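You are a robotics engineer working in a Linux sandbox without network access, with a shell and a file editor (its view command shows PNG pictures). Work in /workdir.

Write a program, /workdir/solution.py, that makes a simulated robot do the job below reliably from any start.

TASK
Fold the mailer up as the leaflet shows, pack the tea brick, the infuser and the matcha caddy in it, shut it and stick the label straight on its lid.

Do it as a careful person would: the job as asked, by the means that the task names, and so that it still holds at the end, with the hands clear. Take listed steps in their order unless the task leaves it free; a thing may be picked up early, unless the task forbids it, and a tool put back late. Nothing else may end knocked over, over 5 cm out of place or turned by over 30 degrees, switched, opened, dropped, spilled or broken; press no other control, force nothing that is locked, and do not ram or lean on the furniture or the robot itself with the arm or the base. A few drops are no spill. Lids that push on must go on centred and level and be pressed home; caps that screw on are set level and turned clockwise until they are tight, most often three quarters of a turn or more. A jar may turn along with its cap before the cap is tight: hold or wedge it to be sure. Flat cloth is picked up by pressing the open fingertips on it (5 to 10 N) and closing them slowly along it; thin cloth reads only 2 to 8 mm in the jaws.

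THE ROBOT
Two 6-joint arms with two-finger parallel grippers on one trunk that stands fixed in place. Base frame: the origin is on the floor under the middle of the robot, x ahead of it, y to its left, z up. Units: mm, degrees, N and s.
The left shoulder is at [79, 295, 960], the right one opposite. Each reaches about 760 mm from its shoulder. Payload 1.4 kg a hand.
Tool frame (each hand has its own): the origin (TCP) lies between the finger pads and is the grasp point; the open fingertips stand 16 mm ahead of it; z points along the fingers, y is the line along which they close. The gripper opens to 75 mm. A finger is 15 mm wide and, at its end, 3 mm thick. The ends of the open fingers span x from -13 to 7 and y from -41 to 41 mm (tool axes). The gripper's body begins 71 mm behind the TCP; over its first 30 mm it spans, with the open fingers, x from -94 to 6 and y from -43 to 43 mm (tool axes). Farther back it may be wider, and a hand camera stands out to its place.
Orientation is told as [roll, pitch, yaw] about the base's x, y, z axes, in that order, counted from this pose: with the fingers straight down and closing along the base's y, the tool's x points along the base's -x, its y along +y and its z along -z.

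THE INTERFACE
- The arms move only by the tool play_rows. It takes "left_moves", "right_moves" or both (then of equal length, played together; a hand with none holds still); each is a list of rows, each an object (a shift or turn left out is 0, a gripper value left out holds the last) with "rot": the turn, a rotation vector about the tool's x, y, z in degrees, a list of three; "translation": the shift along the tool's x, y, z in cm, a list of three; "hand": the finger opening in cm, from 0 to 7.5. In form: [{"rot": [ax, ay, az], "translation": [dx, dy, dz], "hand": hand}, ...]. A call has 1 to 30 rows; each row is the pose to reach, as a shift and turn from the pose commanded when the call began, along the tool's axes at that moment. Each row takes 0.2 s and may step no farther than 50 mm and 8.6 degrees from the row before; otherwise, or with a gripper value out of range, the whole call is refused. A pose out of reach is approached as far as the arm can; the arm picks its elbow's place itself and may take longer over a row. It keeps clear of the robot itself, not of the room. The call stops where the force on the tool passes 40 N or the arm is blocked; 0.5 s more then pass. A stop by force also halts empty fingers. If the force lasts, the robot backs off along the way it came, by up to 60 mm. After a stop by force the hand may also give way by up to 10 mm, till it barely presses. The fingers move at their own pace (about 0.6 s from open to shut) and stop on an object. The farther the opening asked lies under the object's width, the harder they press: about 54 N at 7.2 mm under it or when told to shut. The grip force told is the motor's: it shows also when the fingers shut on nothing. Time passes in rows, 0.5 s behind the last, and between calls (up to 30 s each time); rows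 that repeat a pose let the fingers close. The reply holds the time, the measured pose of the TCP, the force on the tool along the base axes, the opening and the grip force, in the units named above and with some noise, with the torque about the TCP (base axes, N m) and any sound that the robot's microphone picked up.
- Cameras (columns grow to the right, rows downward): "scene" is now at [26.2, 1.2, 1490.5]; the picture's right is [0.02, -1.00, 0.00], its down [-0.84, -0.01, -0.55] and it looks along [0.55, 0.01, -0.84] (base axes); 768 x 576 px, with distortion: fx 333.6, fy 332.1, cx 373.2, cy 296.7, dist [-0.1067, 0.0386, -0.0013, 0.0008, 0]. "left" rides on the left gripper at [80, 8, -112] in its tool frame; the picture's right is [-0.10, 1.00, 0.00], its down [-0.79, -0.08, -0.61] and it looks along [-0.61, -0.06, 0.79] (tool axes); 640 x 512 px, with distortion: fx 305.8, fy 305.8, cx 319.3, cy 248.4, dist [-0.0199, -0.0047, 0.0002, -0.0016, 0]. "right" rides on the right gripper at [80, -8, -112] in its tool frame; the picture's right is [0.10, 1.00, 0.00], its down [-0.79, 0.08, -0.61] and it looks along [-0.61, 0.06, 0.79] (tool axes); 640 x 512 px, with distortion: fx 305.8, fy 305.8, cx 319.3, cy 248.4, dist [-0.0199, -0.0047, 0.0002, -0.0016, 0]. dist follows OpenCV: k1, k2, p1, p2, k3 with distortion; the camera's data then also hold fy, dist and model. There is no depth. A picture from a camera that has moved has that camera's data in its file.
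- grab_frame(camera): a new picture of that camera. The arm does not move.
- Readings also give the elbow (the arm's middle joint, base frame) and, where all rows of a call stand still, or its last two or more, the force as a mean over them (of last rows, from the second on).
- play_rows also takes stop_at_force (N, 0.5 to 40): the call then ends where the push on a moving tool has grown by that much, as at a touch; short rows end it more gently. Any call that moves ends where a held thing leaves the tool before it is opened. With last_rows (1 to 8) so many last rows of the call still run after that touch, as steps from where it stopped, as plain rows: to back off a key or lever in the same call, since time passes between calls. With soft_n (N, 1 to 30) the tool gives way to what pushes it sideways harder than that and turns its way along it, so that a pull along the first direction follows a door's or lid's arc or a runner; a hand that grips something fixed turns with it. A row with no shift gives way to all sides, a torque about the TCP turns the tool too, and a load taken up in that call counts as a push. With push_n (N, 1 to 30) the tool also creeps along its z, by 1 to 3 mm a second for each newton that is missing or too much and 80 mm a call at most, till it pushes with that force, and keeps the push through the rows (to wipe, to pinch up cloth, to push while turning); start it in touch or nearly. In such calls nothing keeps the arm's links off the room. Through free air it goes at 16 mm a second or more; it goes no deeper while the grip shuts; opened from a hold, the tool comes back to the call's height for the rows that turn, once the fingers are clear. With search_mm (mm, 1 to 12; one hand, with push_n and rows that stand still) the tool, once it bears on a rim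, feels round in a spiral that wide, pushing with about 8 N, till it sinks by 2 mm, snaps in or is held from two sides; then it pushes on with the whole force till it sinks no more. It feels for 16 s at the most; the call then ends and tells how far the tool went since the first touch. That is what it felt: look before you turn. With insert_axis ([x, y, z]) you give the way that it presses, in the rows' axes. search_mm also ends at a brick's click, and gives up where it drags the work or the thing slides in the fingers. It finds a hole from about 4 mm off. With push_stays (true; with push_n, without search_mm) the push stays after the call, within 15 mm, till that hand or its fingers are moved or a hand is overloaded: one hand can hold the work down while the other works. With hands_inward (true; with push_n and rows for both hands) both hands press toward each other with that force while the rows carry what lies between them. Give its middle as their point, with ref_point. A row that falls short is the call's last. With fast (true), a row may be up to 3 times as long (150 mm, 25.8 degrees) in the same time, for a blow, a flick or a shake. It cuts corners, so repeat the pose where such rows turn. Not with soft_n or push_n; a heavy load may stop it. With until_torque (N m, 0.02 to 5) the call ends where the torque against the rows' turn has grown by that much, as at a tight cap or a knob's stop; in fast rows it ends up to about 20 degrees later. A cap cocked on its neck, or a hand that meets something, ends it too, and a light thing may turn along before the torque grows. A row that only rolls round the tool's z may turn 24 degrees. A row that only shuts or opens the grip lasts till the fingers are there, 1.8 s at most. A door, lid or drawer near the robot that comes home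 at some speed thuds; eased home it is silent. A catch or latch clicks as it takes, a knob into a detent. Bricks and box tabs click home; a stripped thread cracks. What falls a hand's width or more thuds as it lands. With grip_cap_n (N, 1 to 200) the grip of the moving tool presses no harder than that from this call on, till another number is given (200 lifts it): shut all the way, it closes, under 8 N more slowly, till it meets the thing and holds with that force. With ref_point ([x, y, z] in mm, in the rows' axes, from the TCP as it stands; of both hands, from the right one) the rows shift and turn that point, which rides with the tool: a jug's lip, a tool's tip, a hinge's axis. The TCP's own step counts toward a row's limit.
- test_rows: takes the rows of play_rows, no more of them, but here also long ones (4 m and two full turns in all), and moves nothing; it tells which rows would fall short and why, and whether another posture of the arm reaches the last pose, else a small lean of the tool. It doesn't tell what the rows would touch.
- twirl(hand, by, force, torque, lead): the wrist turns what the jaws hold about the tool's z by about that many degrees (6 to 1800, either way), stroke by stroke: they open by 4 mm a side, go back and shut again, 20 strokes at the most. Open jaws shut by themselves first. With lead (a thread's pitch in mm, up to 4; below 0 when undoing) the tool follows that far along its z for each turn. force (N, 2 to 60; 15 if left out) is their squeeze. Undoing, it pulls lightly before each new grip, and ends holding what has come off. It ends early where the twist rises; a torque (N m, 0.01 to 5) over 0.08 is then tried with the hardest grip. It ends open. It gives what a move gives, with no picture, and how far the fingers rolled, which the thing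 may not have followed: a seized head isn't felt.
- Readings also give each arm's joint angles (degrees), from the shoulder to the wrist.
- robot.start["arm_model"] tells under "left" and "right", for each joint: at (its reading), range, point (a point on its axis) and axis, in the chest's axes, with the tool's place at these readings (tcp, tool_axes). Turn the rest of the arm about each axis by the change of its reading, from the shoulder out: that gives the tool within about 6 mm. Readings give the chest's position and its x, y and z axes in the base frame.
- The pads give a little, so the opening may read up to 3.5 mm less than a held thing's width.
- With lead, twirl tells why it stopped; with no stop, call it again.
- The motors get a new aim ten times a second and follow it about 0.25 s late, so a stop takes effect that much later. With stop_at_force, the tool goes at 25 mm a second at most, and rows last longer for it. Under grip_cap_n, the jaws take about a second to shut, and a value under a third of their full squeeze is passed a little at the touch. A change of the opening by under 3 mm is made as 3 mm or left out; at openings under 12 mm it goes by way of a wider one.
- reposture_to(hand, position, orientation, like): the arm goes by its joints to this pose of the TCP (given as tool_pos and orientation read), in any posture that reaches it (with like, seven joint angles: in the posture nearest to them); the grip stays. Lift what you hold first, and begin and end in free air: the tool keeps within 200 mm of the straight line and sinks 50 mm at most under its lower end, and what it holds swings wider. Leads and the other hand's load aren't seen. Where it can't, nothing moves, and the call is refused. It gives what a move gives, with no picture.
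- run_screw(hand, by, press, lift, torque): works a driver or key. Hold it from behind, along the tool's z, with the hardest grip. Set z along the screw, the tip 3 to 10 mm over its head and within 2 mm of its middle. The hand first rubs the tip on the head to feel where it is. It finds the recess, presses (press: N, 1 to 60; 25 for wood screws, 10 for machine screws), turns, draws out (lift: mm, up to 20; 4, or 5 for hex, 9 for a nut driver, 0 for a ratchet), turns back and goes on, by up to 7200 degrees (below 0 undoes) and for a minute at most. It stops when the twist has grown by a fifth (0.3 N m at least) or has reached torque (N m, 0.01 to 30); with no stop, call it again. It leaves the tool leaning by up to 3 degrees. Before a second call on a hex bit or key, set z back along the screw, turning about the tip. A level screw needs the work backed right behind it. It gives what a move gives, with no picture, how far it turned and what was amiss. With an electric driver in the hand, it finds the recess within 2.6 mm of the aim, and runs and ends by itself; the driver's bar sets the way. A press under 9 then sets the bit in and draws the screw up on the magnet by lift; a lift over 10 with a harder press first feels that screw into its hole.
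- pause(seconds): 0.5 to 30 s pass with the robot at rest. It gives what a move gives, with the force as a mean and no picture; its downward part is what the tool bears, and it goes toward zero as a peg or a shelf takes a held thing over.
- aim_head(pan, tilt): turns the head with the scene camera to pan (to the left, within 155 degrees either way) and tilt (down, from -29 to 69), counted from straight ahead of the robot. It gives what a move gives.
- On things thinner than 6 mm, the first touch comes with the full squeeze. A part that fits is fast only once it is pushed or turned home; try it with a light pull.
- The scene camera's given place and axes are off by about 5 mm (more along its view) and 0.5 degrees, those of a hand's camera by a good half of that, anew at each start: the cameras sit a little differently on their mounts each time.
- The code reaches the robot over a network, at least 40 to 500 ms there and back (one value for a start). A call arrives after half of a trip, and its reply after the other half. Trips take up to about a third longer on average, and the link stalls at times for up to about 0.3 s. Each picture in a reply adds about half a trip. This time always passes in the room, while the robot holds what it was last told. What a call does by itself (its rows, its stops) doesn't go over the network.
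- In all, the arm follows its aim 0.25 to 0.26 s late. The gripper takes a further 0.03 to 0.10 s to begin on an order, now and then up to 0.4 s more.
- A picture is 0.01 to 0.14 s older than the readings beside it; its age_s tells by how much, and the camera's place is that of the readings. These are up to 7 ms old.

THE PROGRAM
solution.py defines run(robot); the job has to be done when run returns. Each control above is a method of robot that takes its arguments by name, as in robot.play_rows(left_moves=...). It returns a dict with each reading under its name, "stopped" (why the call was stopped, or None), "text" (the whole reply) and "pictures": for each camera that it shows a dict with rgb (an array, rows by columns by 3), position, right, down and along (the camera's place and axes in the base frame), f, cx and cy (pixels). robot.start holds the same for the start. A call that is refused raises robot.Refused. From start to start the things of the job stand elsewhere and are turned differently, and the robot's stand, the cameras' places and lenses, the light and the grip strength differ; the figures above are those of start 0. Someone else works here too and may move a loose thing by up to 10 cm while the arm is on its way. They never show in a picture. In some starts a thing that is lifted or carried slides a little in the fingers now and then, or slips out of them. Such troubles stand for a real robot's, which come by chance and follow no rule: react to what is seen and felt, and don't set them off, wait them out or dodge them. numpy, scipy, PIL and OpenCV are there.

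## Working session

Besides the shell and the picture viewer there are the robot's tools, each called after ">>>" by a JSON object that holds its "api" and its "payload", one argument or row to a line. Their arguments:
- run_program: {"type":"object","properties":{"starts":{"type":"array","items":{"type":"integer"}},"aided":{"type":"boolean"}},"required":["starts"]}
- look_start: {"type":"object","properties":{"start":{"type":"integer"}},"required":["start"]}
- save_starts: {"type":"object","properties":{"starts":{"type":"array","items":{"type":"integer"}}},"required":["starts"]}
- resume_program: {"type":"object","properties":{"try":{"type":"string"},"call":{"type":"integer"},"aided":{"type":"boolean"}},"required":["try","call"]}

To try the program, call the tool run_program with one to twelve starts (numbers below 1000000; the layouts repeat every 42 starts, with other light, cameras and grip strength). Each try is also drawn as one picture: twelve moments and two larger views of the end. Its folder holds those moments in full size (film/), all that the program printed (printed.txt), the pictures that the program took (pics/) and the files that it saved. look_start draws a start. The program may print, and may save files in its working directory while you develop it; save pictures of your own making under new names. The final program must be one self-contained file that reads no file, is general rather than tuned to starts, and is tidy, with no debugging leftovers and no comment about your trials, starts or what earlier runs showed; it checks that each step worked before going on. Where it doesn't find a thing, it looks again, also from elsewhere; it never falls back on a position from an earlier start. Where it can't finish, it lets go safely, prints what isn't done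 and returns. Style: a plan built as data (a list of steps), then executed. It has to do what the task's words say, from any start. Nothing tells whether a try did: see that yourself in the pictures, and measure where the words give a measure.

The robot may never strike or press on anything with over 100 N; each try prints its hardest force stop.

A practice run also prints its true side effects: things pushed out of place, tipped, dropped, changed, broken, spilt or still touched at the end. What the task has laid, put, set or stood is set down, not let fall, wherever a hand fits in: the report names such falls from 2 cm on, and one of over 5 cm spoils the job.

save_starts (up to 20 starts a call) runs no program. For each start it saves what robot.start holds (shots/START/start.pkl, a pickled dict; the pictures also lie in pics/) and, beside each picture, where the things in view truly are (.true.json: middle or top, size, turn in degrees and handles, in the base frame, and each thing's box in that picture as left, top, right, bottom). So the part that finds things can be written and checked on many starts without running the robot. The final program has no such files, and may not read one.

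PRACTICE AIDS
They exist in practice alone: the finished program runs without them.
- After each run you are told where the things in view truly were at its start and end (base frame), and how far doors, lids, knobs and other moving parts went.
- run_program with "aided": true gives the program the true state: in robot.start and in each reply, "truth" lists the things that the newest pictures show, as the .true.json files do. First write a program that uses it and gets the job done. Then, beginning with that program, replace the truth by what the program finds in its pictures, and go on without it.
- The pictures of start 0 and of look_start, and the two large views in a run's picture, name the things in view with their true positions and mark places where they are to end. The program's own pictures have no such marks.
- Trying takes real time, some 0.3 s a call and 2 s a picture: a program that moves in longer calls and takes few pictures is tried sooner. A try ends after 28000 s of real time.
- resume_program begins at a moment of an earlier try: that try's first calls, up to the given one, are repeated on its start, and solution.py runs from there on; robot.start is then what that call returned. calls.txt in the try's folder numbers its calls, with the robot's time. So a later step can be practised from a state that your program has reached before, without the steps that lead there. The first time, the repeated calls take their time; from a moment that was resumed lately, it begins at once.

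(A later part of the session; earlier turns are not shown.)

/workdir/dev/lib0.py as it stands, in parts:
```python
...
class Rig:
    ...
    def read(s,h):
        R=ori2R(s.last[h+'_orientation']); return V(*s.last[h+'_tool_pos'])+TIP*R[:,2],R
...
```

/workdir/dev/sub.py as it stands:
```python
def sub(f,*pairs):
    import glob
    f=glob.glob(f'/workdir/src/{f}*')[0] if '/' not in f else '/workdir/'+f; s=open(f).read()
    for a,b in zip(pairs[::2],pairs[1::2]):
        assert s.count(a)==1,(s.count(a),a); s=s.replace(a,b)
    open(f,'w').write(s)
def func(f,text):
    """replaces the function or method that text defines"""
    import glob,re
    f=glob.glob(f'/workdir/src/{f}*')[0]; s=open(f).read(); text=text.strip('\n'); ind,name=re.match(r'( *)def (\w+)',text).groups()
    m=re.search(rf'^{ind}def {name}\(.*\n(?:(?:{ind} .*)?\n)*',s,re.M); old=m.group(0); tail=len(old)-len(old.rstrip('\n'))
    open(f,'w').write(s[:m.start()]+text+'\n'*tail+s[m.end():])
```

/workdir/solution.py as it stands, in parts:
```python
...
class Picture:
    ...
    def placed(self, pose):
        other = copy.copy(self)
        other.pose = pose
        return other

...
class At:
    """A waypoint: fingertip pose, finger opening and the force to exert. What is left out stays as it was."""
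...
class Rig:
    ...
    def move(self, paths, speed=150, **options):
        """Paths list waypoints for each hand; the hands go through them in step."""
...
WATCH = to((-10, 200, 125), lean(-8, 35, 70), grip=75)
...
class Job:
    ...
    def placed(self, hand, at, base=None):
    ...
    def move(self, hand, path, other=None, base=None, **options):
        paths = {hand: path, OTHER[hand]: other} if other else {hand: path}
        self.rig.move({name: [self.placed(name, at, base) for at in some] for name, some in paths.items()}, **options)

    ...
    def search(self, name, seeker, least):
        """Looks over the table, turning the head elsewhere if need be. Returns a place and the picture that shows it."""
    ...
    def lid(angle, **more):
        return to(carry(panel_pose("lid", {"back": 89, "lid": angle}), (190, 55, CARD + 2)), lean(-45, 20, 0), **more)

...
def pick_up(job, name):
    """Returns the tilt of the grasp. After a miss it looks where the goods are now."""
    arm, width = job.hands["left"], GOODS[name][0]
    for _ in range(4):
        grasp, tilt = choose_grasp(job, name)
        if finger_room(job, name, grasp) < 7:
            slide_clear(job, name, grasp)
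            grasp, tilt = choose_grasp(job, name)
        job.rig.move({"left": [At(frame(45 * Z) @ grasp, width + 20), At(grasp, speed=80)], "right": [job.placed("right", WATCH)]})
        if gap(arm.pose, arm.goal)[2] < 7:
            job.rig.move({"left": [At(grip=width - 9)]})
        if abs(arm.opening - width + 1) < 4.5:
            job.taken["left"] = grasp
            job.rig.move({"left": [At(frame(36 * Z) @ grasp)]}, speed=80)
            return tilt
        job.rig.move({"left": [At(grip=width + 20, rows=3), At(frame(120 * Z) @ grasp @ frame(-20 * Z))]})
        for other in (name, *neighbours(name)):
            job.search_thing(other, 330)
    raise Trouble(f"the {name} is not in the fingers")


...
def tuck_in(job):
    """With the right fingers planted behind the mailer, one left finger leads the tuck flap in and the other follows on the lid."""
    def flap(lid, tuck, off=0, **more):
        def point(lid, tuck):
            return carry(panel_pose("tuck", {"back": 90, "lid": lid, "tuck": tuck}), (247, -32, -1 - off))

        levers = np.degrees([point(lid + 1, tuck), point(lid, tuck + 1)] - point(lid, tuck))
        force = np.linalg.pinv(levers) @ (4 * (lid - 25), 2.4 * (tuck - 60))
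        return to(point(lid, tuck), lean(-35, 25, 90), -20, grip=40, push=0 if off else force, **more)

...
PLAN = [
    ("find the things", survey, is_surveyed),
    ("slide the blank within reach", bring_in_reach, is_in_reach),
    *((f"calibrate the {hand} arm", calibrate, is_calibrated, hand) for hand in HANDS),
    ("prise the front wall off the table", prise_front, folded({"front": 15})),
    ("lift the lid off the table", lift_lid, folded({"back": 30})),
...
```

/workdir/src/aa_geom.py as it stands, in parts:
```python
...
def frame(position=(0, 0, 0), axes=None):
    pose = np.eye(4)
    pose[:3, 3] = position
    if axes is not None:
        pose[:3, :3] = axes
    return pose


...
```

```bash
cd /workdir && cat > /tmp/ed.py <<'EOF'
exec(open('/workdir/dev/sub.py').read())
sub('h_','''        job.rig.move({"left": [At(frame(45 * Z) @ grasp, width + 20), At(grasp, speed=80)], "right": [job.placed("right", WATCH)]})
''','''        down = [At(frame(45 * Z) @ grasp, width + 20), At(grasp, speed=80)]
        job.rig.move({"left": down, "right": [job.placed("right", WATCH)]})
''','''"""With the right fingers planted behind the mailer, one left finger leads the tuck flap in and the other follows on the lid."""''',
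'''"""The right fingers back the mailer up; one left finger leads the tuck flap in, then the other presses on the lid."""''')
EOF
python3 /tmp/ed.py; cat src/*.py > solution.py; awk 'length>130' solution.py; python3 - <<'EOF'
import ast,re,collections
s=open('/workdir/solution.py').read(); t=ast.parse(s)
words=collections.Counter(re.findall(r'\w+',s))
names=set()
for n in ast.walk(t):
    if isinstance(n,(ast.FunctionDef,ast.ClassDef)): names.add(n.name)
    elif isinstance(n,ast.Name) and isinstance(n.ctx,ast.Store): names.add(n.id)
    elif isinstance(n,ast.Attribute) and isinstance(n.ctx,ast.Store): names.add(n.attr)
    elif isinstance(n,ast.arg): names.add(n.arg)
    elif isinstance(n,ast.alias): names.add(n.asname or n.name)
print('used once:',[n for n in names if words[n]<2])
print([l for l in s.split('\n') if re.search(r'open\(|truth|pickle|print\(',l)])
EOF
cat src/aa_geom.py | head -40; cat src/f_fold.py src/g_sides.py
```

```text
used once: ['run']
['            print(f"Trouble trying to {title}: {trouble}")', '        print("Not done:", "; ".join(title for title, *_ in left_over))', '        print("The mailer is packed, shut and labelled.")']
import contextlib
import copy
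import functools
import itertools
import re

import cv2
import numpy as np
from scipy import ndimage
from scipy.optimize import least_squares
from scipy.spatial import cKDTree
from scipy.spatial.transform import Rotation

# ---------------------------------------------------------------- geometry

HANDS = ("left", "right")
SIDE = {"left": 1, "right": -1}
OTHER = {"left": "right", "right": "left"}
X, Y, Z = np.eye(3)
FINGERS_DOWN = np.diag([-1.0, 1.0, -1.0])
TIP = 16.0
TABLE = 740.0
CARD = 2.8


def vec(*values):
    return np.array(values, float)


def unit(v):
    v = np.asarray(v, float)
    return v / np.linalg.norm(v, axis=-1, keepdims=True)


def sin(degrees):
    return np.sin(np.radians(degrees))


def cos(degrees):
    return np.cos(np.radians(degrees))


# ---------------------------------------------------------------- getting ready

VIEWS = [((-20, 290, 150), (-25, 10, 20)), ((-10, 60, 110), (0, 10, 45)), ((-10, 0, 60), (-25, -10, 30)),
         ((20, 90, 55), (-48, 24, -12)), ((60, 100, 110), (0, 55, 0)), ((-80, 34, 55), (-35, 35, 90)),
         ((-10, 65, 88), (0, 50, 90)), ((0, 200, 130), (-5, 30, 90))]


def survey(job):
    """Finds the flat blank and the things around it with the head's camera."""
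    scene = job.search_mailer(0.7)
    found, _, _ = fit_mailer([scene], job.box, {}, {"box": (10, 10, 3), scene: (5, 5, 8, 0.5, 0.5, 0.5)})
    job.rig.head_error = job.rig.head_error @ inverse(scene.pose) @ found[scene]
    job.box, scene.pose = found["box"], found[scene]
    for hand in HANDS:
        job.rig.look(hand)  # a camera's first picture sets its white balance
    for name in THINGS:
        job.search_thing(name, 230)
    job.room = dict(zip(("front", "rear"), table_depth(scene)), left=min(job.places[name][1, 3] for name in GOODS),
                    right=carry(job.places["label"], FEEDER)[:, 1].max())


def is_surveyed(job):
    return bool(job.room)


def work_place(job):
    """While the blank is flat it has to fit between the table's edge and the leaflet, and leave the hand room to prise."""
    x, y = min(np.clip(job.room["front"] + 122, 422, 436), job.room["rear"] - 272), job.between_things(-25, 290, 240)
    if job.folds.get("back", 0) >= 25:
        return on_table(np.interp(y, (20, 105), (429, 414)), y, 20)
    if job.folds.get("front", 0) >= 15:
        return on_table(x, y, 20)
    return on_table(max(x, 350), y, np.interp(x, (315, 343), (35, 20)))


def is_in_reach(job):
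    return (np.abs(gap(job.box, work_place(job))) < (9, 16, 1, 1, 1, 4.5)).all()


def slide_blank(job, target):
    """Both hands press on the card and slide it."""
    spot = vec(82, 104, CARD) if job.box[0, 3] < 365 and job.folds.get("back", 0) < 8 else vec(0, 104, CARD)
    paths = {}
    for hand, s in SIDE.items():
        points = [carry(between(job.box, target, share), spot * (1, s, 1)) for share in (0, 0.5, 1)]
        start, *stops = (frame(point, lean(min((420 - point[0]) / 5, 0), s * 33, 0)) for point in points)
        push = 3 * unit(points[2] - points[0] + 1e-6) - 5 * Z
        paths[hand] = [At(frame(100 * Z) @ start, 0, speed=220), At(frame(15 * Z) @ start, speed=120), At(start, speed=30),
                       At(push=-5 * Z), *(At(stop, push=push, rows=4) for stop in stops), At(rows=2), At(push=0, rows=6),
                       At(frame(100 * Z) @ stops[1], speed=150)]
    job.rig.move(paths, speed=60)
    job.stand_back()
    job.box, _ = seek_mailer(job.rig.look("scene"), target, job.folds)
    job.sight(())


def bring_in_reach(job):
    for _ in range(3):
        if not is_in_reach(job):
            slide_blank(job, work_place(job))


def calibrate(job, hand):
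    """Looks at the blank from several postures to learn where the fingertips truly are."""
    arm, views, sightings = job.hands[hand], [], []
    for point, axes in VIEWS:
        job.move(hand, [to(point, lean(*axes), grip=75), At()], base=on_table(415, np.clip(job.box[1, 3], -60, 70), 0), speed=220)
        views.append((arm.settled, job.rig.look(hand)))
    before = job.box
    job.stand_back()
    job.sight(())
    require(np.linalg.norm(gap(job.box, before)) < 2, "the blank has moved meanwhile")
    tips = fingertip_pixels([picture for _, picture in views])
    for angles, picture in views:
        picture.pose = arm.camera_at(angles)
        found, unsure, shares = fit_mailer([picture], job.box, {}, {picture: (20, 20, 20, 6, 6, 6)})
        if shares[0] > 0.55:
            sightings.append((angles, found[picture], unsure[picture]))
            arm.calibrate(sightings, picture, tips)


def is_calibrated(job, hand):
    misfits = job.hands[hand].misfits
    return len(misfits) > 5 and np.median(misfits) < 5


# ---------------------------------------------------------------- folding up the front and back walls


def prise_front(job):
    """One finger presses on the base while the other, squeezing against the front wall's edge, is rolled upward."""
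    def rolled(angle, opening, **more):
        return to((-38, 30, CARD), turn(Y * (angle - 1.5)) @ lean(0, 15, 90), opening / 2, **more)

    bring_in_reach(job)
    arm, start, job.expected = job.hands["left"], rolled(0, 75, speed=20), {"front": 24}
    job.move("left", [At(frame(60 * Z) @ start.pose, 75, speed=220), At(frame(10 * Z) @ start.pose), start, At(push=-16 * Z)])
    job.move("left", [rolled(0, 69, grip=52, rows=6)], grip_cap_n=10)
    job.move("left", [At(push=-Z * np.clip(41 - np.linalg.norm(arm.force), 14, 24), rows=2)])
    job.move("left", [rolled(12, 67, rows=3), At(rows=5), rolled(24, 65, rows=3), At(rows=8), rolled(38, 60, rows=4), At(rows=15),
                      rolled(18, 62, push=-8 * Z)], grip_cap_n=14)
    job.move("left", [At(grip=75, push=0, rows=3)], grip_cap_n=200)
    job.let_go("left")


def lift_lid(job):
    """Pressing the bent front wall flat rocks the lid's end off the table, so that a wing can be taken."""
    def wing(back, bend, out=0, tilt=0, **more):
        return by_edge(panel_pose("left wing", {"base": tilt, "back": back, "left wing": bend}), (172, 100), slant, out, **more)

    bring_in_reach(job)
    axes, front, slant = lean(-18, 15, 90), job.folds["front"], np.interp(job.box[1, 3], (0, 100), (10, 4))
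    upright = lean(np.interp(job.box[0, 3], (325, 400), (6, -18)), 15, 90)
    job.hold("right", (-88, 50), upright, 10)
    job.expected = {"base": front - 6, "front": front - 6}
    job.sight(["left"])
    at = wing(0, 25, tilt=max(job.folds.pop("base"), 8)).pose
    job.expected = {"back": 42, "lid": 0, "left wing": 8}
    job.move("left", [At(frame((-10, 50, 30)) @ at, 50, speed=220), At(frame((-5, 45, 3)) @ at), At(at, speed=60),
                      At(grip=0, rows=6)])
    require(job.hands["left"].opening > 0.5, "the lid's wing is not in the fingers")
    job.move("right", [At(push=0, rows=3), to((-88, 50, 35), upright), to((-35, 55, 35), axes),
                       to((-35, 55, CARD), axes, speed=40), At(push=-16 * Z)])
    job.move("left", [wing(25, 22), wing(50, 14), wing(75, 6), wing(100, 0), At(rows=10)], speed=80)
    job.move("left", [wing(75, 6), wing(55, 12), At(grip=50, rows=3), wing(55, 12, out=60)], speed=100)
    job.let_go("right")


def by_edge(panel, point, slant, out=0, **more):
    """A waypoint with a finger on each face of a panel, reaching in from its left edge."""
    along = -vec(sin(slant), cos(slant), 0)
    return At(panel @ frame(vec(*point, CARD / 2) - out * along, np.column_stack([np.cross(-Z, along), -Z, along])), **more)


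def crease_front(job):
    """Gets a finger under the front wall and bends it far past upright, since card springs back."""
    def arc(angle, radius, back, force, **more):
        return to((-55.5 - radius * cos(angle), 34, 1.4 + radius * sin(angle)), lean(back, 30 + angle / 14, 90), -17.5,
                  push=force * vec(sin(angle + 10), 0, cos(angle + 10)), **more)

    bring_in_reach(job)
    low, job.expected = job.folds["front"] / 2 - 1, {"front": 78}
    job.hold("right", (29, 34), lean(1, 30, 90), 21)
    job.move("left", [arc(40, 90, -30, 0, grip=35, speed=220), arc(10, 68, -35, 0),
                      arc(low, 56, -35, 0, speed=30), arc(low + 6, 42, -35, 1, speed=40)])
    job.steer("left", [arc(angle, 43, -35, 5) for angle in (40, 65, 85, 105, 125, 140)])
    job.braced("left", [At(rows=20), arc(130, 44, -35, 1), arc(100, 44, -33, 0), arc(70, 50, -30, 0),
                        arc(80, 110, -25, 0)], speed=100)
    job.let_go("right")


def crease_back(job):
    """Leads lid and back wall over the base and bears on the wall close to its crease."""
    def arc(angle, out, force, v=55, radius=125, **more):
        return to((55.5 + radius * cos(angle), v, radius * sin(angle)), lean(np.clip((75 - v) / 3, -12, 0), out, 0),
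                  push=force * vec(-sin(angle), 0, cos(angle)), **more)

    bring_in_reach(job)
    job.expected = {"back": 95, "front": 66, "left back ear": -30, "right back ear": -30}
    job.hold("right", (-14, 135), lean(-8, 28, -5), 18)
    job.move("left", [arc(25, 55, 0, v=170, grip=0), arc(25, 55, 0, v=100)])
    job.move("left", [arc(55, 57, 1, 75), arc(88, 55, 1), arc(112, 50, 1, radius=110), arc(130, 42, 2, radius=60),
                      arc(140, 35, 4, radius=38), At(rows=2)], speed=100)
    job.bear("left", vec(-0.45, 0, -0.9), 17)
    job.move("left", [arc(160, 35, 3, radius=45), arc(120, 50, 0, radius=70), arc(70, 55, 0, 75, 90), arc(65, 50, 0, v=170)])
    job.let_go("right")


# ---------------------------------------------------------------- rolling the side walls


def clamp(job, hand, z=22):
    """Pinches the front wall, sets it upright and presses it on the table."""
    def wall(angle, v, z, spin=90, **more):
        return At(panel_pose("front", {"front": angle - 90}) @ to((-55.5, v, z), lean(0, 30, spin)).pose, **more)

    angle = np.clip(job.folds["front"], 68, 86)
    job.move(hand, [wall(angle - 8, 120, 110, 75, grip=45, speed=220), wall(angle, 55, 75), wall(angle, 35, z, speed=80),
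                    At(grip=0, rows=5)])
    require(job.hands[hand].opening > 0.5, "the front wall is not in the fingers")
    job.move(hand, [wall(89, 35, z, push=-12 * Z, rows=5)])
    job.folds["front"] = 89


def unclamp(job, hand):
    job.move(hand, [At(push=0, rows=4), At(grip=40, rows=3), job.shifted(hand, (0, 25, 60)), job.shifted(hand, (-20, 70, 100))])


def carry_to(job, hand, y, yaw):
    """Slides the mailer by its clamped front wall."""
    target, here = on_table(max(402, job.room["front"] + 70), y, yaw), job.hands[hand].goal
    there = target @ inverse(job.box) @ here
    watch = job.placed(OTHER[hand], WATCH, target)
    job.rig.move({hand: [At(push=0), At(frame(9 * Z) @ here), At(frame(9 * Z) @ there), At(there, rows=2), At(push=-12 * Z)],
                  OTHER[hand]: [At(), At(), watch]}, speed=80)
    job.box = target
    job.sight([OTHER[hand]])


def crease_back_ear(job, hand):
    def arc(angle, radius, z, axes, force=1.3, **more):
        return to((55.5 - radius * sin(angle), 90 + radius * cos(angle), z), lean(*axes),
                  push=force * vec(-cos(angle), -sin(angle), 0), **more)

    job.move(hand, [arc(-10, 110, 80, (-5, 48, 0), 0, grip=0, speed=220), arc(-37, 75, 30, (-5, 48, 0), 0, speed=150),
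                    arc(-58, 51, 18, (-5, 48, 0), 0), arc(-30, 38, 18, (-8, 50, 0)), arc(0, 37, 18, (-22, 54, -2)),
                    arc(30, 38, 17, (-36, 48, -12)), arc(60, 39, 16, (-43, 42, -16)), arc(90, 40, 14, (-48, 24, -12)),
                    arc(120, 40, 12, (-49, 11, -5)), arc(143, 39, 10, (-52, 5, -6)), At(rows=20)], speed=60)
    job.move(hand, [arc(110, 42, 14, (-49, 12, -5), 0), arc(95, 62, 30, (-46, 20, -5), 0),
                    arc(85, 75, 80, (-38, 25, 10), 0)], speed=80)


def crease_front_ear(job, hand):
    def arc(angle, radius, z, back, opening, force=1.3, **more):
        return to((radius * sin(angle) - 55.5, 90 + radius * cos(angle), z), lean(back, 40, 90), opening / 2, grip=opening,
                  push=force * vec(cos(angle), -sin(angle), 0), **more)

    job.move(hand, [arc(-45, 55, 80, -12, 20, 0, speed=150), arc(-55, 46, 20, -12, 20, 0, speed=150), arc(0, 38, 20, -12, 30),
                    arc(45, 38, 20, -10, 55), arc(85, 38, 20, -6, 55), arc(120, 38, 22, -3, 48),
                    arc(135, 38, 22, 0, 36)], speed=60)
    job.move(hand, [to((-46.5, 57, 22), lean(0, 40, 90), grip=21, push=0, rows=3), At(rows=20)])
    job.move(hand, [to((-40, 57, 24), lean(0, 40, 90), grip=45), to((-45, 70, 80), lean(-10, 35, 90))], speed=80)


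def roll_side(job, hand):
    """Gets a finger under the side flap, rolls it over the ears and squeezes it till its tabs click into their slots."""
    def tilted(out):
        return lean(0, out, 0) @ turn(Y * -28)

    def arc(outer, inner, out, opening, force, u=-10):
        top = min(90, 0.8 * inner)
        pose = panel_pose("left inner", {"left outer": outer, "left top": top, "left inner": inner - top})
        return to(carry(pose, (u, 195, 0)), tilted(out), -opening / 2, grip=opening, push=force * pose[:3, 2])

    job.expected, job.rig.heard = {f"{hand} outer": 52, f"{hand} top": 50, f"{hand} inner": 65}, ""
    if job.folds.get(f"{hand} top", 0) + job.folds.get(f"{hand} inner", 0) > 70:
        path = [to((-12, v, z), tilted(38), 37, grip=75, speed=120) for v, z in ((160, 90), (150, 30), (122, 32), (97, 38))]
        path.append(arc(90, 95, 18, 52, 0.5))
    else:
        down, up = (job.shifted(OTHER[hand], (0, 0, z), speed=70) for z in (0, 42))
        job.move(hand, [to((-20, 200, 90), tilted(48), grip=0, speed=220), to((-20, 232, 45), tilted(48))])
        job.move(hand, [At(), to((-20, 226, 20), tilted(48))], [At(push=0), up])
        job.move(hand, [to((-20, 199, 16), tilted(48)), arc(8, 8, 48, 0, 0.5, -20), At()],
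                 [At(), down, At(push=-12 * Z)], speed=60)
        path = [arc(25, 15, 48, 0, 1, -17), arc(50, 18, 48, 0, 1, -13), arc(85, 20, 35, 40, 1.5), arc(90, 40, 20, 70, 2.5),
                arc(90, 70, 15, 70, 2.5), arc(90, 95, 10, 60, 2.5)]
    job.move(hand, path + [arc(90, 120, 5, 52, 2.5), arc(90, 145, 3, 38, 2), arc(90, 157, 0, 31, 1.5)], speed=60)
    require(job.hands[hand].opening < 40, f"the {hand} wall does not roll in")
    for z in (18, 14, 11):
        job.move(hand, [to((-6, 82, z), tilted(0), grip=31, push=-1.5 * Z, rows=3)])
        job.move(hand, [to((-6, 87, z + 2), tilted(0), grip=0, push=0, rows=9)])
        if job.hands[hand].opening < 12:
            break
        job.move(hand, [At(grip=31)])
    for squeeze in (8, 12, 16):
        if "click" not in job.rig.heard and job.hands[hand].opening < 13:
            job.move(hand, [to((-3, 89, z + 5 - squeeze), tilted(0), push=-(squeeze + 3) * Z, rows=5), At(rows=2)],
                     grip_cap_n=squeeze)
    if "click" in job.rig.heard:
        wall = {f"{hand} {name}": 90 for name in ("back ear", "front ear", "top", "inner")}
        job.locked |= {*wall, "front", "back"}
        job.folds, job.expected = {**job.folds, **wall, f"{hand} outer": 90, "front": 89, "back": 89}, {}
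    job.move(hand, [At(push=0)])
    job.move(hand, [At(grip=30 if "click" in job.rig.heard else 75)], grip_cap_n=200)
    job.move(hand, [to((-15, 89, 72), tilted(0))])


def fold_side(job, hand):
    holder, ears = OTHER[hand], {f"{hand} back ear": crease_back_ear, f"{hand} front ear": crease_front_ear}
    clamp(job, holder)
    y = job.between_things(-35, 310, 222) if hand == "left" else min(job.between_things(60, 175, 355), 225)
    carry_to(job, holder, y, 2 * SIDE[hand])
    job.expected = dict.fromkeys(ears, 88)
    for ear, crease in ears.items():
        if job.folds.get(ear, 0) < 75:
            crease(job, hand)
    job.move(hand, [WATCH, At()], speed=220)
    job.sight([hand])
    require(min(job.folds[ear] for ear in ears) > 70, f"the {hand} ears spring back")
    roll_side(job, hand)
    unclamp(job, holder)


def is_locked(job, hand):
    job.inspect()
    return f"{hand} inner" in job.locked and job.folds[f"{hand} outer"] > 82
```

```bash
cd /workdir && cat > /tmp/ed.py <<'EOF'
exec(open('/workdir/dev/sub.py').read())
sub('aa_','import contextlib\n','''"""Folds a card mailer, packs the tea brick, the infuser and the matcha caddy in it, shuts it and labels it.

The steps are listed in PLAN, at the end of this file. Units: mm, degrees, N and s.
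"""

import contextlib
''')
EOF
python3 /tmp/ed.py; cat src/*.py > solution.py; python3 -m py_compile solution.py && cp solution.py dev/final_114.py; ls runs | sed 's/.*start//' | sort -n | uniq | tr '\n' ' '; df -h /workdir | tail -1
```

```text
0 1 2 3 4 5 6 7 8 9 10 11 12 13 14 15 16 17 18 19 20 21 22 23 24 25 26 27 28 29 30 31 42 43 44 45 46 47 48 49 50 51 52 54 55 56 57 59 60 61 63 64 65 68 73 84 86 87 88 89 91 93 95 97 99 101 102 103 /dev/vda        252G  9.6G   72G  12% /
```

>>> {"api": "run_program", "payload": {
  "starts": [106,109,110,115,127,129,132,134,136,138,140,142]
}}

```text
start 106: the program ran to its end; ended at 858 s after 449 calls; force stops 1, the hardest at 40 N; side effects: none; picture: runs/114_start106/film.png
truly, at the start (base frame, mm): mailer middle [474.0, 64.0, 741.0], turned -97.0 degrees; tea brick middle [613.0, 381.0, 755.0], turned 101.0 degrees; mailer inside top [478.0, 64.0, 743.0], turned -97.0 degrees; infuser middle [531.0, 366.0, 757.0], turned 97.0 degrees; matcha caddy middle [694.0, 382.0, 757.0], turned 97.0 degrees; label middle [547.0, -242.0, 815.0], turned -109.0 degrees; mailer right front ear middle [380.0, -40.0, 741.0], turned to -0.0 degrees (shut 90.0, open 0.0); mailer front wall middle [392.0, 74.0, 741.0], turned to 0.0 degrees (shut 90.0, open 0.0); mailer right wall top middle [457.0, -87.0, 741.0], turned to 0.0 degrees (shut 90.0, open 0.0); mailer right outer wall middle [460.0, -56.0, 741.0], turned to -0.0 degrees (shut 90.0, open 0.0); mailer right inner wall middle [453.0, -117.0, 741.0], turned to 0.0 degrees (shut 90.0, open 0.0); mailer right back ear middle [542.0, -59.0, 741.0], turned to 0.0 degrees (shut 90.0, open 0.0); mailer left front ear middle [406.0, 187.0, 741.0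], turned to -0.0 degrees (shut 90.0, open 0.0); mailer back wall middle [557.0, 54.0, 741.0], turned to -0.0 degrees (shut 90.0, open 0.0); mailer left outer wall middle [488.0, 184.0, 741.0], turned to -0.0 degrees (shut 90.0, open 0.0); label feeder middle [585.0, -255.0, 777.0], turned -109.0 degrees
truly, at the end (base frame, mm): mailer middle [434.0, 33.0, 741.0], turned -91.0 degrees; label middle [434.0, 13.0, 796.0], turned -92.0 degrees; mailer left wall top middle [437.0, 123.0, 797.0], turned to 80.7 degrees (shut 90.0, open 0.0); mailer right wall top middle [432.0, -57.0, 797.0], turned to 82.5 degrees (shut 90.0, open 0.0); mailer left outer wall middle [437.0, 126.0, 769.0], turned to 89.6 degrees (shut 90.0, open 0.0); mailer right outer wall middle [432.0, -60.0, 769.0], turned to 89.5 degrees (shut 90.0, open 0.0); mailer left inner wall middle [437.0, 119.0, 771.0], turned to 98.4 degrees (shut 90.0, open 0.0); mailer right inner wall middle [432.0, -53.0, 770.0], turned to 96.7 degrees (shut 90.0, open 0.0); mailer lid middle [435.0, 33.0, 794.0], turned to 91.5 degrees (shut 90.0, open 0.0); mailer front wall middle [379.0, 34.0, 769.0], turned to 89.4 degrees (shut 90.0, open 0.0); label feeder middle [585.0, -255.0, 777.0], turned -109.0 degrees; mailer tuck flap middle [382.0, 34.0, 768.0], turned to 88.0 degrees (shut 90.0, open 0.0); mailer back wall middle [489.0, 32.0, 769.0], turned to 91.0 degrees (shut 90.0, open 0.0); order tray middle [621.0, 378.0, 744.0], turned 97.0 degrees
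truly, parts that move: mailer right front ear turns from 90 (shut) to 0 (open) degrees: -0 at the start, -5.4 to 153.9 on the way, 89.5 at the end; mailer front wall turns from 90 (shut) to 0 (open) degrees: 0 at the start, 0 to 137.9 on the way, 89.4 at the end; mailer right wall top turns from 90 (shut) to 0 (open) degrees: 0 at the start, 0 to 98.4 on the way, 82.5 at the end; mailer right outer wall turns from 90 (shut) to 0 (open) degrees: -0 at the start, -0.1 to 90.2 on the way, 89.5 at the end; mailer right inner wall turns from 90 (shut) to 0 (open) degrees: 0 at the start, 0 to 111.8 on the way, 96.7 at the end; mailer right back ear turns from 90 (shut) to 0 (open) degrees: 0 at the start, -70.8 to 156.6 on the way, 89.5 at the end; mailer left front ear turns from 90 (shut) to 0 (open) degrees: -0 at the start, -5.4 to 156.6 on the way, 89.5 at the end; mailer back wall turns from 90 (shut) to 0 (open) degrees: -0 at the start, -1 to 160.3 on the way, 91 at the end
Trouble trying to prise the front wall off the table: stopped in row 12 (left hand): the held thing left the tool; the commanded pose is now the measured one
Trouble trying to fold the front wall up: a pose is out of reach
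Trouble trying to fold the front wall up: a pose is out of reach
Trouble trying to pack the matcha caddy: the left hand cannot reach [687. 376. 864.]
Trouble trying to pack the matcha caddy: stopped in row 7 (left hand): the force on the tool passed its limit at 40 N (the readings are from after the stop); the commanded pose is now the measured one
The mailer is packed, shut and labelled.

start 109: the program ran to its end; ended at 680 s after 377 calls; force stops 0; side effects: none; picture: runs/114_start109/film.png
truly, at the start (base frame, mm): mailer middle [438.0, 117.0, 741.0], turned -99.0 degrees; tea brick middle [544.0, 462.0, 755.0], turned -78.0 degrees; mailer inside top [442.0, 117.0, 743.0], turned -99.0 degrees; infuser middle [626.0, 477.0, 757.0], turned -82.0 degrees; matcha caddy middle [464.0, 460.0, 757.0], turned -82.0 degrees; label middle [508.0, -214.0, 815.0], turned -87.0 degrees; label feeder middle [548.0, -211.0, 777.0], turned -87.0 degrees; mailer right inner wall middle [410.0, -63.0, 741.0], turned to 0.0 degrees (shut 90.0, open 0.0); mailer right wall top middle [414.0, -33.0, 741.0], turned to 0.0 degrees (shut 90.0, open 0.0); order tray middle [549.0, 466.0, 744.0], turned -82.0 degrees; mailer right outer wall middle [419.0, -2.0, 741.0], turned to -0.0 degrees (shut 90.0, open 0.0); mailer right front ear middle [339.0, 17.0, 741.0], turned to -0.0 degrees (shut 90.0, open 0.0)
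truly, at the end (base frame, mm): mailer middle [401.0, 49.0, 741.0], turned -89.0 degrees; tea brick middle [400.0, 5.0, 752.0], turned 180.0 degrees; mailer inside top [405.0, 49.0, 743.0], turned -89.0 degrees; infuser middle [639.0, 470.0, 757.0], turned -82.0 degrees; matcha caddy middle [457.0, 454.0, 757.0], turned -93.0 degrees; label middle [508.0, -214.0, 815.0], turned -87.0 degrees; mailer right lid wing middle [473.0, -52.0, 849.0], turned to 0.0 degrees (shut 90.0, open 0.0); mailer left lid wing middle [469.0, 152.0, 850.0], turned to 6.5 degrees (shut 90.0, open 0.0); mailer right wall top middle [401.0, -41.0, 797.0], turned to 80.8 degrees (shut 90.0, open 0.0); mailer left wall top middle [400.0, 140.0, 797.0], turned to 80.6 degrees (shut 90.0, open 0.0); mailer right outer wall middle [401.0, -44.0, 769.0], turned to 89.6 degrees (shut 90.0, open 0.0); mailer left outer wall middle [400.0, 143.0, 769.0], turned to 89.6 degrees (shut 90.0, open 0.0); mailer right inner wall middle [401.0, -37.0, 771.0], turned to 98.4 degrees (shut 90.0, open 0.0); mailer left inner wall middle [400.0, 136.0, 771.0], turned to 98.6 degrees (shut 90.0, open 0.0); mailer right front ear middle [370.0, -41.0, 768.0], turned to 89.5 degrees (shut 90.0, open 0.0); mailer right back ear middle [433.0, -40.0, 768.0], turned to 89.5 degrees (shut 90.0, open 0.0)
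truly, parts that move: mailer right inner wall turns from 90 (shut) to 0 (open) degrees: 0 at the start, 0 to 106.3 on the way, 98.4 at the end; mailer right wall top turns from 90 (shut) to 0 (open) degrees: 0 at the start, 0 to 98.3 on the way, 80.8 at the end; mailer right outer wall turns from 90 (shut) to 0 (open) degrees: -0 at the start, -0.1 to 90 on the way, 89.6 at the end; mailer right front ear turns from 90 (shut) to 0 (open) degrees: -0 at the start, -6.2 to 155.1 on the way, 89.5 at the end; mailer left front ear turns from 90 (shut) to 0 (open) degrees: -0 at the start, -6.2 to 154.8 on the way, 89.5 at the end; mailer left inner wall turns from 90 (shut) to 0 (open) degrees: 0 at the start, 0 to 111.3 on the way, 98.6 at the end; mailer left wall top turns from 90 (shut) to 0 (open) degrees: 0 at the start, 0 to 98.1 on the way, 80.6 at the end; mailer left outer wall turns from 90 (shut) to 0 (open) degrees: -0 at the start, -0 to 90 on the way, 89.6 at the end
Trouble trying to pack the tea brick: the left hand cannot reach [544. 462. 837.]
Trouble trying to pack the infuser: the left hand cannot reach [606. 463. 864.]
Trouble trying to pack the infuser: the left hand cannot reach [610. 459. 864.]
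Trouble trying to pack the infuser: the left hand cannot reach [612. 462. 892.]
Trouble trying to pack the infuser: the left hand cannot reach [612. 461. 892.]
Trouble trying to pack the infuser: the left hand cannot reach [614. 466. 892.]
Not done: pack the infuser; pack the matcha caddy; fold the right wing; fold the left wing; fold the tuck flap; lead the wings inside the walls; lead the tuck flap behind the front wall; press the lid home; stick the label on

start 110: the program ran to its end; ended at 818 s after 344 calls; force stops 0; side effects: none; picture: runs/114_start110/film.png
truly, at the start (base frame, mm): mailer middle [471.0, -66.0, 741.0], turned -75.0 degrees; tea brick middle [540.0, 288.0, 755.0], turned -106.0 degrees; mailer inside top [475.0, -65.0, 743.0], turned -75.0 degrees; infuser middle [619.0, 264.0, 757.0], turned -110.0 degrees; matcha caddy middle [468.0, 323.0, 757.0], turned -110.0 degrees; label middle [482.0, -355.0, 815.0], turned -112.0 degrees; label feeder middle [519.0, -370.0, 777.0], turned -112.0 degrees; mailer right front ear middle [422.0, -197.0, 741.0], turned to -0.0 degrees (shut 90.0, open 0.0); mailer right inner wall middle [518.0, -242.0, 741.0], turned to 0.0 degrees (shut 90.0, open 0.0); mailer right wall top middle [510.0, -213.0, 741.0], turned to 0.0 degrees (shut 90.0, open 0.0); mailer right outer wall middle [502.0, -183.0, 741.0], turned to -0.0 degrees (shut 90.0, open 0.0); order tray middle [546.0, 290.0, 744.0], turned -110.0 degrees; mailer front wall middle [391.0, -87.0, 741.0], turned to 0.0 degrees (shut 90.0, open 0.0)
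truly, at the end (base frame, mm): mailer middle [389.0, -9.0, 741.0], turned -89.0 degrees; label middle [389.0, -29.0, 796.0], turned -90.0 degrees; mailer left wall top middle [388.0, 81.0, 797.0], turned to 81.3 degrees (shut 90.0, open 0.0); mailer right wall top middle [390.0, -100.0, 797.0], turned to 80.2 degrees (shut 90.0, open 0.0); mailer left outer wall middle [387.0, 84.0, 769.0], turned to 89.6 degrees (shut 90.0, open 0.0); mailer right outer wall middle [390.0, -103.0, 769.0], turned to 89.6 degrees (shut 90.0, open 0.0); mailer left inner wall middle [388.0, 77.0, 771.0], turned to 97.8 degrees (shut 90.0, open 0.0); mailer right inner wall middle [390.0, -96.0, 771.0], turned to 98.9 degrees (shut 90.0, open 0.0); label feeder middle [519.0, -370.0, 777.0], turned -112.0 degrees; order tray middle [546.0, 290.0, 744.0], turned -110.0 degrees; mailer lid middle [389.0, -9.0, 794.0], turned to 91.4 degrees (shut 90.0, open 0.0); mailer back wall middle [444.0, -9.0, 769.0], turned to 91.0 degrees (shut 90.0, open 0.0); mailer tuck flap middle [336.0, -10.0, 768.0], turned to 88.1 degrees (shut 90.0, open 0.0); mailer front wall middle [333.0, -10.0, 769.0], turned to 89.3 degrees (shut 90.0, open 0.0)
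truly, parts that move: mailer right front ear turns from 90 (shut) to 0 (open) degrees: -0 at the start, -4.8 to 154.9 on the way, 89.5 at the end; mailer right inner wall turns from 90 (shut) to 0 (open) degrees: 0 at the start, 0 to 112.7 on the way, 98.9 at the end; mailer right wall top turns from 90 (shut) to 0 (open) degrees: 0 at the start, 0 to 98.3 on the way, 80.2 at the end; mailer right outer wall turns from 90 (shut) to 0 (open) degrees: -0 at the start, -0.1 to 90.3 on the way, 89.6 at the end; mailer front wall turns from 90 (shut) to 0 (open) degrees: 0 at the start, 0 to 137.5 on the way, 89.3 at the end; mailer left outer wall turns from 90 (shut) to 0 (open) degrees: -0 at the start, -0 to 90.3 on the way, 89.6 at the end; mailer left wall top turns from 90 (shut) to 0 (open) degrees: 0.1 at the start, 0.1 to 98.2 on the way, 81.3 at the end; mailer left inner wall turns from 90 (shut) to 0 (open) degrees: 0 at the start, 0 to 105.9 on the way, 97.8 at the end
The mailer is packed, shut and labelled.

start 115: the program ran to its end; ended at 766 s after 378 calls; force stops 0; side effects: none; picture: runs/114_start115/film.png
truly, at the start (base frame, mm): mailer middle [322.0, 12.0, 741.0], turned -110.0 degrees; tea brick middle [405.0, 365.0, 755.0], turned -115.0 degrees; mailer inside top [326.0, 11.0, 743.0], turned -110.0 degrees; infuser middle [479.0, 328.0, 757.0], turned -119.0 degrees; matcha caddy middle [340.0, 412.0, 757.0], turned -119.0 degrees; label middle [353.0, -322.0, 815.0], turned -88.0 degrees; mailer front wall middle [244.0, 40.0, 741.0], turned to 0.0 degrees (shut 90.0, open 0.0); order tray middle [411.0, 366.0, 744.0], turned -119.0 degrees; mailer right outer wall middle [281.0, -102.0, 741.0], turned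 to -0.0 degrees (shut 90.0, open 0.0); mailer right front ear middle [206.0, -68.0, 741.0], turned to -0.0 degrees (shut 90.0, open 0.0); mailer right wall top middle [270.0, -131.0, 741.0], turned to 0.0 degrees (shut 90.0, open 0.0); mailer back wall middle [400.0, -16.0, 741.0], turned to -0.0 degrees (shut 90.0, open 0.0); mailer right back ear middle [360.0, -123.0, 741.0], turned to 0.0 degrees (shut 90.0, open 0.0); mailer right inner wall middle [260.0, -159.0, 741.0], turned to 0.0 degrees (shut 90.0, open 0.0); mailer left inner wall middle [384.0, 183.0, 741.0], turned to 0.0 degrees (shut 90.0, open 0.0); mailer left front ear middle [284.0, 147.0, 741.0], turned to -0.0 degrees (shut 90.0, open 0.0)
truly, at the end (base frame, mm): mailer middle [389.0, 24.0, 741.0], turned -90.0 degrees; label middle [390.0, 1.0, 796.0], turned -90.0 degrees; mailer left wall top middle [389.0, 114.0, 797.0], turned to 81.4 degrees (shut 90.0, open 0.0); mailer right wall top middle [389.0, -66.0, 797.0], turned to 80.5 degrees (shut 90.0, open 0.0); mailer left outer wall middle [389.0, 117.0, 769.0], turned to 89.6 degrees (shut 90.0, open 0.0); mailer left inner wall middle [389.0, 110.0, 771.0], turned to 97.8 degrees (shut 90.0, open 0.0); mailer right outer wall middle [389.0, -70.0, 769.0], turned to 89.6 degrees (shut 90.0, open 0.0); mailer right inner wall middle [389.0, -62.0, 771.0], turned to 98.6 degrees (shut 90.0, open 0.0); label feeder middle [393.0, -321.0, 777.0], turned -88.0 degrees; order tray middle [411.0, 366.0, 744.0], turned -119.0 degrees; mailer lid middle [390.0, 24.0, 794.0], turned to 91.5 degrees (shut 90.0, open 0.0); mailer back wall middle [444.0, 24.0, 769.0], turned to 91.0 degrees (shut 90.0, open 0.0); mailer front wall middle [334.0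, 24.0, 769.0], turned to 89.4 degrees (shut 90.0, open 0.0); mailer leaflet middle [787.0, -25.0, 873.0], turned -98.0 degrees
truly, parts that move: mailer front wall turns from 90 (shut) to 0 (open) degrees: 0 at the start, 0 to 136.8 on the way, 89.4 at the end; mailer right outer wall turns from 90 (shut) to 0 (open) degrees: -0 at the start, -0.1 to 90.4 on the way, 89.6 at the end; mailer right front ear turns from 90 (shut) to 0 (open) degrees: -0 at the start, -3.9 to 154.1 on the way, 89.5 at the end; mailer right wall top turns from 90 (shut) to 0 (open) degrees: 0 at the start, 0 to 98.4 on the way, 80.5 at the end; mailer back wall turns from 90 (shut) to 0 (open) degrees: -0 at the start, -0.8 to 160.7 on the way, 91 at the end; mailer right back ear turns from 90 (shut) to 0 (open) degrees: 0 at the start, -72.8 to 154.8 on the way, 89.5 at the end; mailer right inner wall turns from 90 (shut) to 0 (open) degrees: 0 at the start, 0 to 106.9 on the way, 98.6 at the end; mailer left inner wall turns from 90 (shut) to 0 (open) degrees: 0 at the start, 0 to 111.1 on the way, 97.8 at the end
Trouble trying to prise the front wall off the table: stopped in row 12 (left hand): the held thing left the tool; the commanded pose is now the measured one
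The mailer is packed, shut and labelled.

start 127: the program ran to its end; ended at 766 s after 365 calls; force stops 0; side effects: none; picture: runs/114_start127/film.png
truly, at the start (base frame, mm): mailer middle [392.0, -33.0, 741.0], turned -89.0 degrees; tea brick middle [466.0, 345.0, 755.0], turned -75.0 degrees; mailer inside top [396.0, -33.0, 743.0], turned -89.0 degrees; infuser middle [546.0, 365.0, 757.0], turned -79.0 degrees; matcha caddy middle [385.0, 338.0, 757.0], turned -79.0 degrees; label middle [458.0, -340.0, 815.0], turned -92.0 degrees; label feeder middle [498.0, -341.0, 777.0], turned -92.0 degrees; mailer right inner wall middle [396.0, -215.0, 741.0], turned to 0.0 degrees (shut 90.0, open 0.0); mailer right wall top middle [395.0, -185.0, 741.0], turned to 0.0 degrees (shut 90.0, open 0.0); mailer right front ear middle [313.0, -149.0, 741.0], turned to -0.0 degrees (shut 90.0, open 0.0); mailer right outer wall middle [395.0, -154.0, 741.0], turned to -0.0 degrees (shut 90.0, open 0.0); order tray middle [470.0, 350.0, 744.0], turned -79.0 degrees; mailer right back ear middle [476.0, -145.0, 741.0], turned to 0.0 degrees (shut 90.0, open 0.0); mailer front wall middle [309.0, -35.0, 741.0], turned to 0.0 degrees (shut 90.0, open 0.0); mailer right lid wing middle [560.0, -131.0, 741.0], turned to 0.0 degrees (shut 90.0, open 0.0); mailer left inner wall middle [388.0, 149.0, 741.0], turned to 0.0 degrees (shut 90.0, open 0.0)
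truly, at the end (base frame, mm): mailer middle [397.0, 24.0, 741.0], turned -90.0 degrees; label middle [396.0, 2.0, 796.0], turned -91.0 degrees; mailer left wall top middle [398.0, 114.0, 797.0], turned to 81.0 degrees (shut 90.0, open 0.0); mailer right wall top middle [396.0, -66.0, 797.0], turned to 80.7 degrees (shut 90.0, open 0.0); mailer left outer wall middle [398.0, 117.0, 769.0], turned to 89.6 degrees (shut 90.0, open 0.0); mailer right outer wall middle [396.0, -70.0, 769.0], turned to 89.6 degrees (shut 90.0, open 0.0); mailer left inner wall middle [398.0, 110.0, 771.0], turned to 98.1 degrees (shut 90.0, open 0.0); mailer right inner wall middle [396.0, -63.0, 771.0], turned to 98.4 degrees (shut 90.0, open 0.0); order tray middle [470.0, 350.0, 744.0], turned -79.0 degrees; label feeder middle [498.0, -341.0, 777.0], turned -92.0 degrees; mailer lid middle [398.0, 24.0, 794.0], turned to 91.5 degrees (shut 90.0, open 0.0); mailer back wall middle [452.0, 23.0, 769.0], turned to 91.0 degrees (shut 90.0, open 0.0); mailer front wall middle [341.0, 24.0, 769.0], turned to 89.4 degrees (shut 90.0, open 0.0); mailer leaflet middle [813.0, -35.0, 873.0], turned -84.0 degrees
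truly, parts that move: mailer right inner wall turns from 90 (shut) to 0 (open) degrees: 0 at the start, 0 to 112.5 on the way, 98.4 at the end; mailer right wall top turns from 90 (shut) to 0 (open) degrees: 0 at the start, 0 to 98.4 on the way, 80.7 at the end; mailer right front ear turns from 90 (shut) to 0 (open) degrees: -0 at the start, -13 to 153.8 on the way, 89.5 at the end; mailer right outer wall turns from 90 (shut) to 0 (open) degrees: -0 at the start, -0.1 to 90.1 on the way, 89.6 at the end; mailer right back ear turns from 90 (shut) to 0 (open) degrees: 0 at the start, -72 to 157.5 on the way, 89.5 at the end; mailer front wall turns from 90 (shut) to 0 (open) degrees: 0 at the start, 0 to 141.1 on the way, 89.4 at the end; mailer right lid wing turns from 90 (shut) to 0 (open) degrees: 0 at the start, 0 to 162.9 on the way, 95.4 at the end; mailer left inner wall turns from 90 (shut) to 0 (open) degrees: 0 at the start, 0 to 112.6 on the way, 98.1 at the end
The mailer is packed, shut and labelled.

start 129: the program ran to its end; ended at 587 s after 320 calls; force stops 0; side effects: none; picture: runs/114_start129/film.png
truly, at the start (base frame, mm): mailer middle [284.0, -55.0, 741.0], turned -71.0 degrees; tea brick middle [408.0, 300.0, 755.0], turned 76.0 degrees; mailer inside top [288.0, -54.0, 743.0], turned -71.0 degrees; infuser middle [328.0, 322.0, 757.0], turned 72.0 degrees; matcha caddy middle [482.0, 267.0, 757.0], turned 72.0 degrees; label middle [299.0, -394.0, 815.0], turned -84.0 degrees; order tray middle [402.0, 298.0, 744.0], turned 72.0 degrees; mailer front wall middle [206.0, -82.0, 741.0], turned to 0.0 degrees (shut 90.0, open 0.0); mailer left inner wall middle [224.0, 117.0, 741.0], turned to 0.0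 degrees (shut 90.0, open 0.0); mailer left back ear middle [324.0, 80.0, 741.0], turned to 0.0 degrees (shut 90.0, open 0.0); mailer right front ear middle [245.0, -190.0, 741.0], turned to -0.0 degrees (shut 90.0, open 0.0); mailer right outer wall middle [324.0, -169.0, 741.0], turned to -0.0 degrees (shut 90.0, open 0.0); mailer left lid wing middle [407.0, 96.0, 741.0], turned to 0.0 degrees (shut 90.0, open 0.0); mailer back wall middle [363.0, -27.0, 741.0], turned to -0.0 degrees (shut 90.0, open 0.0); mailer left wall top middle [234.0, 89.0, 741.0], turned to 0.0 degrees (shut 90.0, open 0.0); mailer right wall top middle [334.0, -198.0, 741.0], turned to 0.0 degrees (shut 90.0, open 0.0)
truly, at the end (base frame, mm): mailer middle [397.0, 0.0, 741.0], turned -90.0 degrees; tea brick middle [397.0, -47.0, 752.0], turned -1.0 degrees; mailer inside top [401.0, 0.0, 743.0], turned -90.0 degrees; infuser middle [328.0, 322.0, 757.0], turned 72.0 degrees; matcha caddy middle [482.0, 267.0, 757.0], turned 72.0 degrees; label middle [299.0, -394.0, 815.0], turned -84.0 degrees; mailer left lid wing middle [466.0, 102.0, 850.0], turned to 6.2 degrees (shut 90.0, open 0.0); mailer right lid wing middle [468.0, -102.0, 849.0], turned to 0.1 degrees (shut 90.0, open 0.0); mailer left wall top middle [397.0, 90.0, 797.0], turned to 80.4 degrees (shut 90.0, open 0.0); mailer right wall top middle [397.0, -91.0, 797.0], turned to 79.8 degrees (shut 90.0, open 0.0); mailer left outer wall middle [397.0, 93.0, 769.0], turned to 89.6 degrees (shut 90.0, open 0.0); mailer right outer wall middle [397.0, -94.0, 769.0], turned to 89.6 degrees (shut 90.0, open 0.0); order tray middle [402.0, 298.0, 744.0], turned 72.0 degrees; mailer left inner wall middle [397.0, 86.0, 771.0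], turned to 98.7 degrees (shut 90.0, open 0.0); mailer right inner wall middle [397.0, -87.0, 771.0], turned to 99.4 degrees (shut 90.0, open 0.0); mailer left front ear middle [365.0, 90.0, 768.0], turned to 89.5 degrees (shut 90.0, open 0.0)
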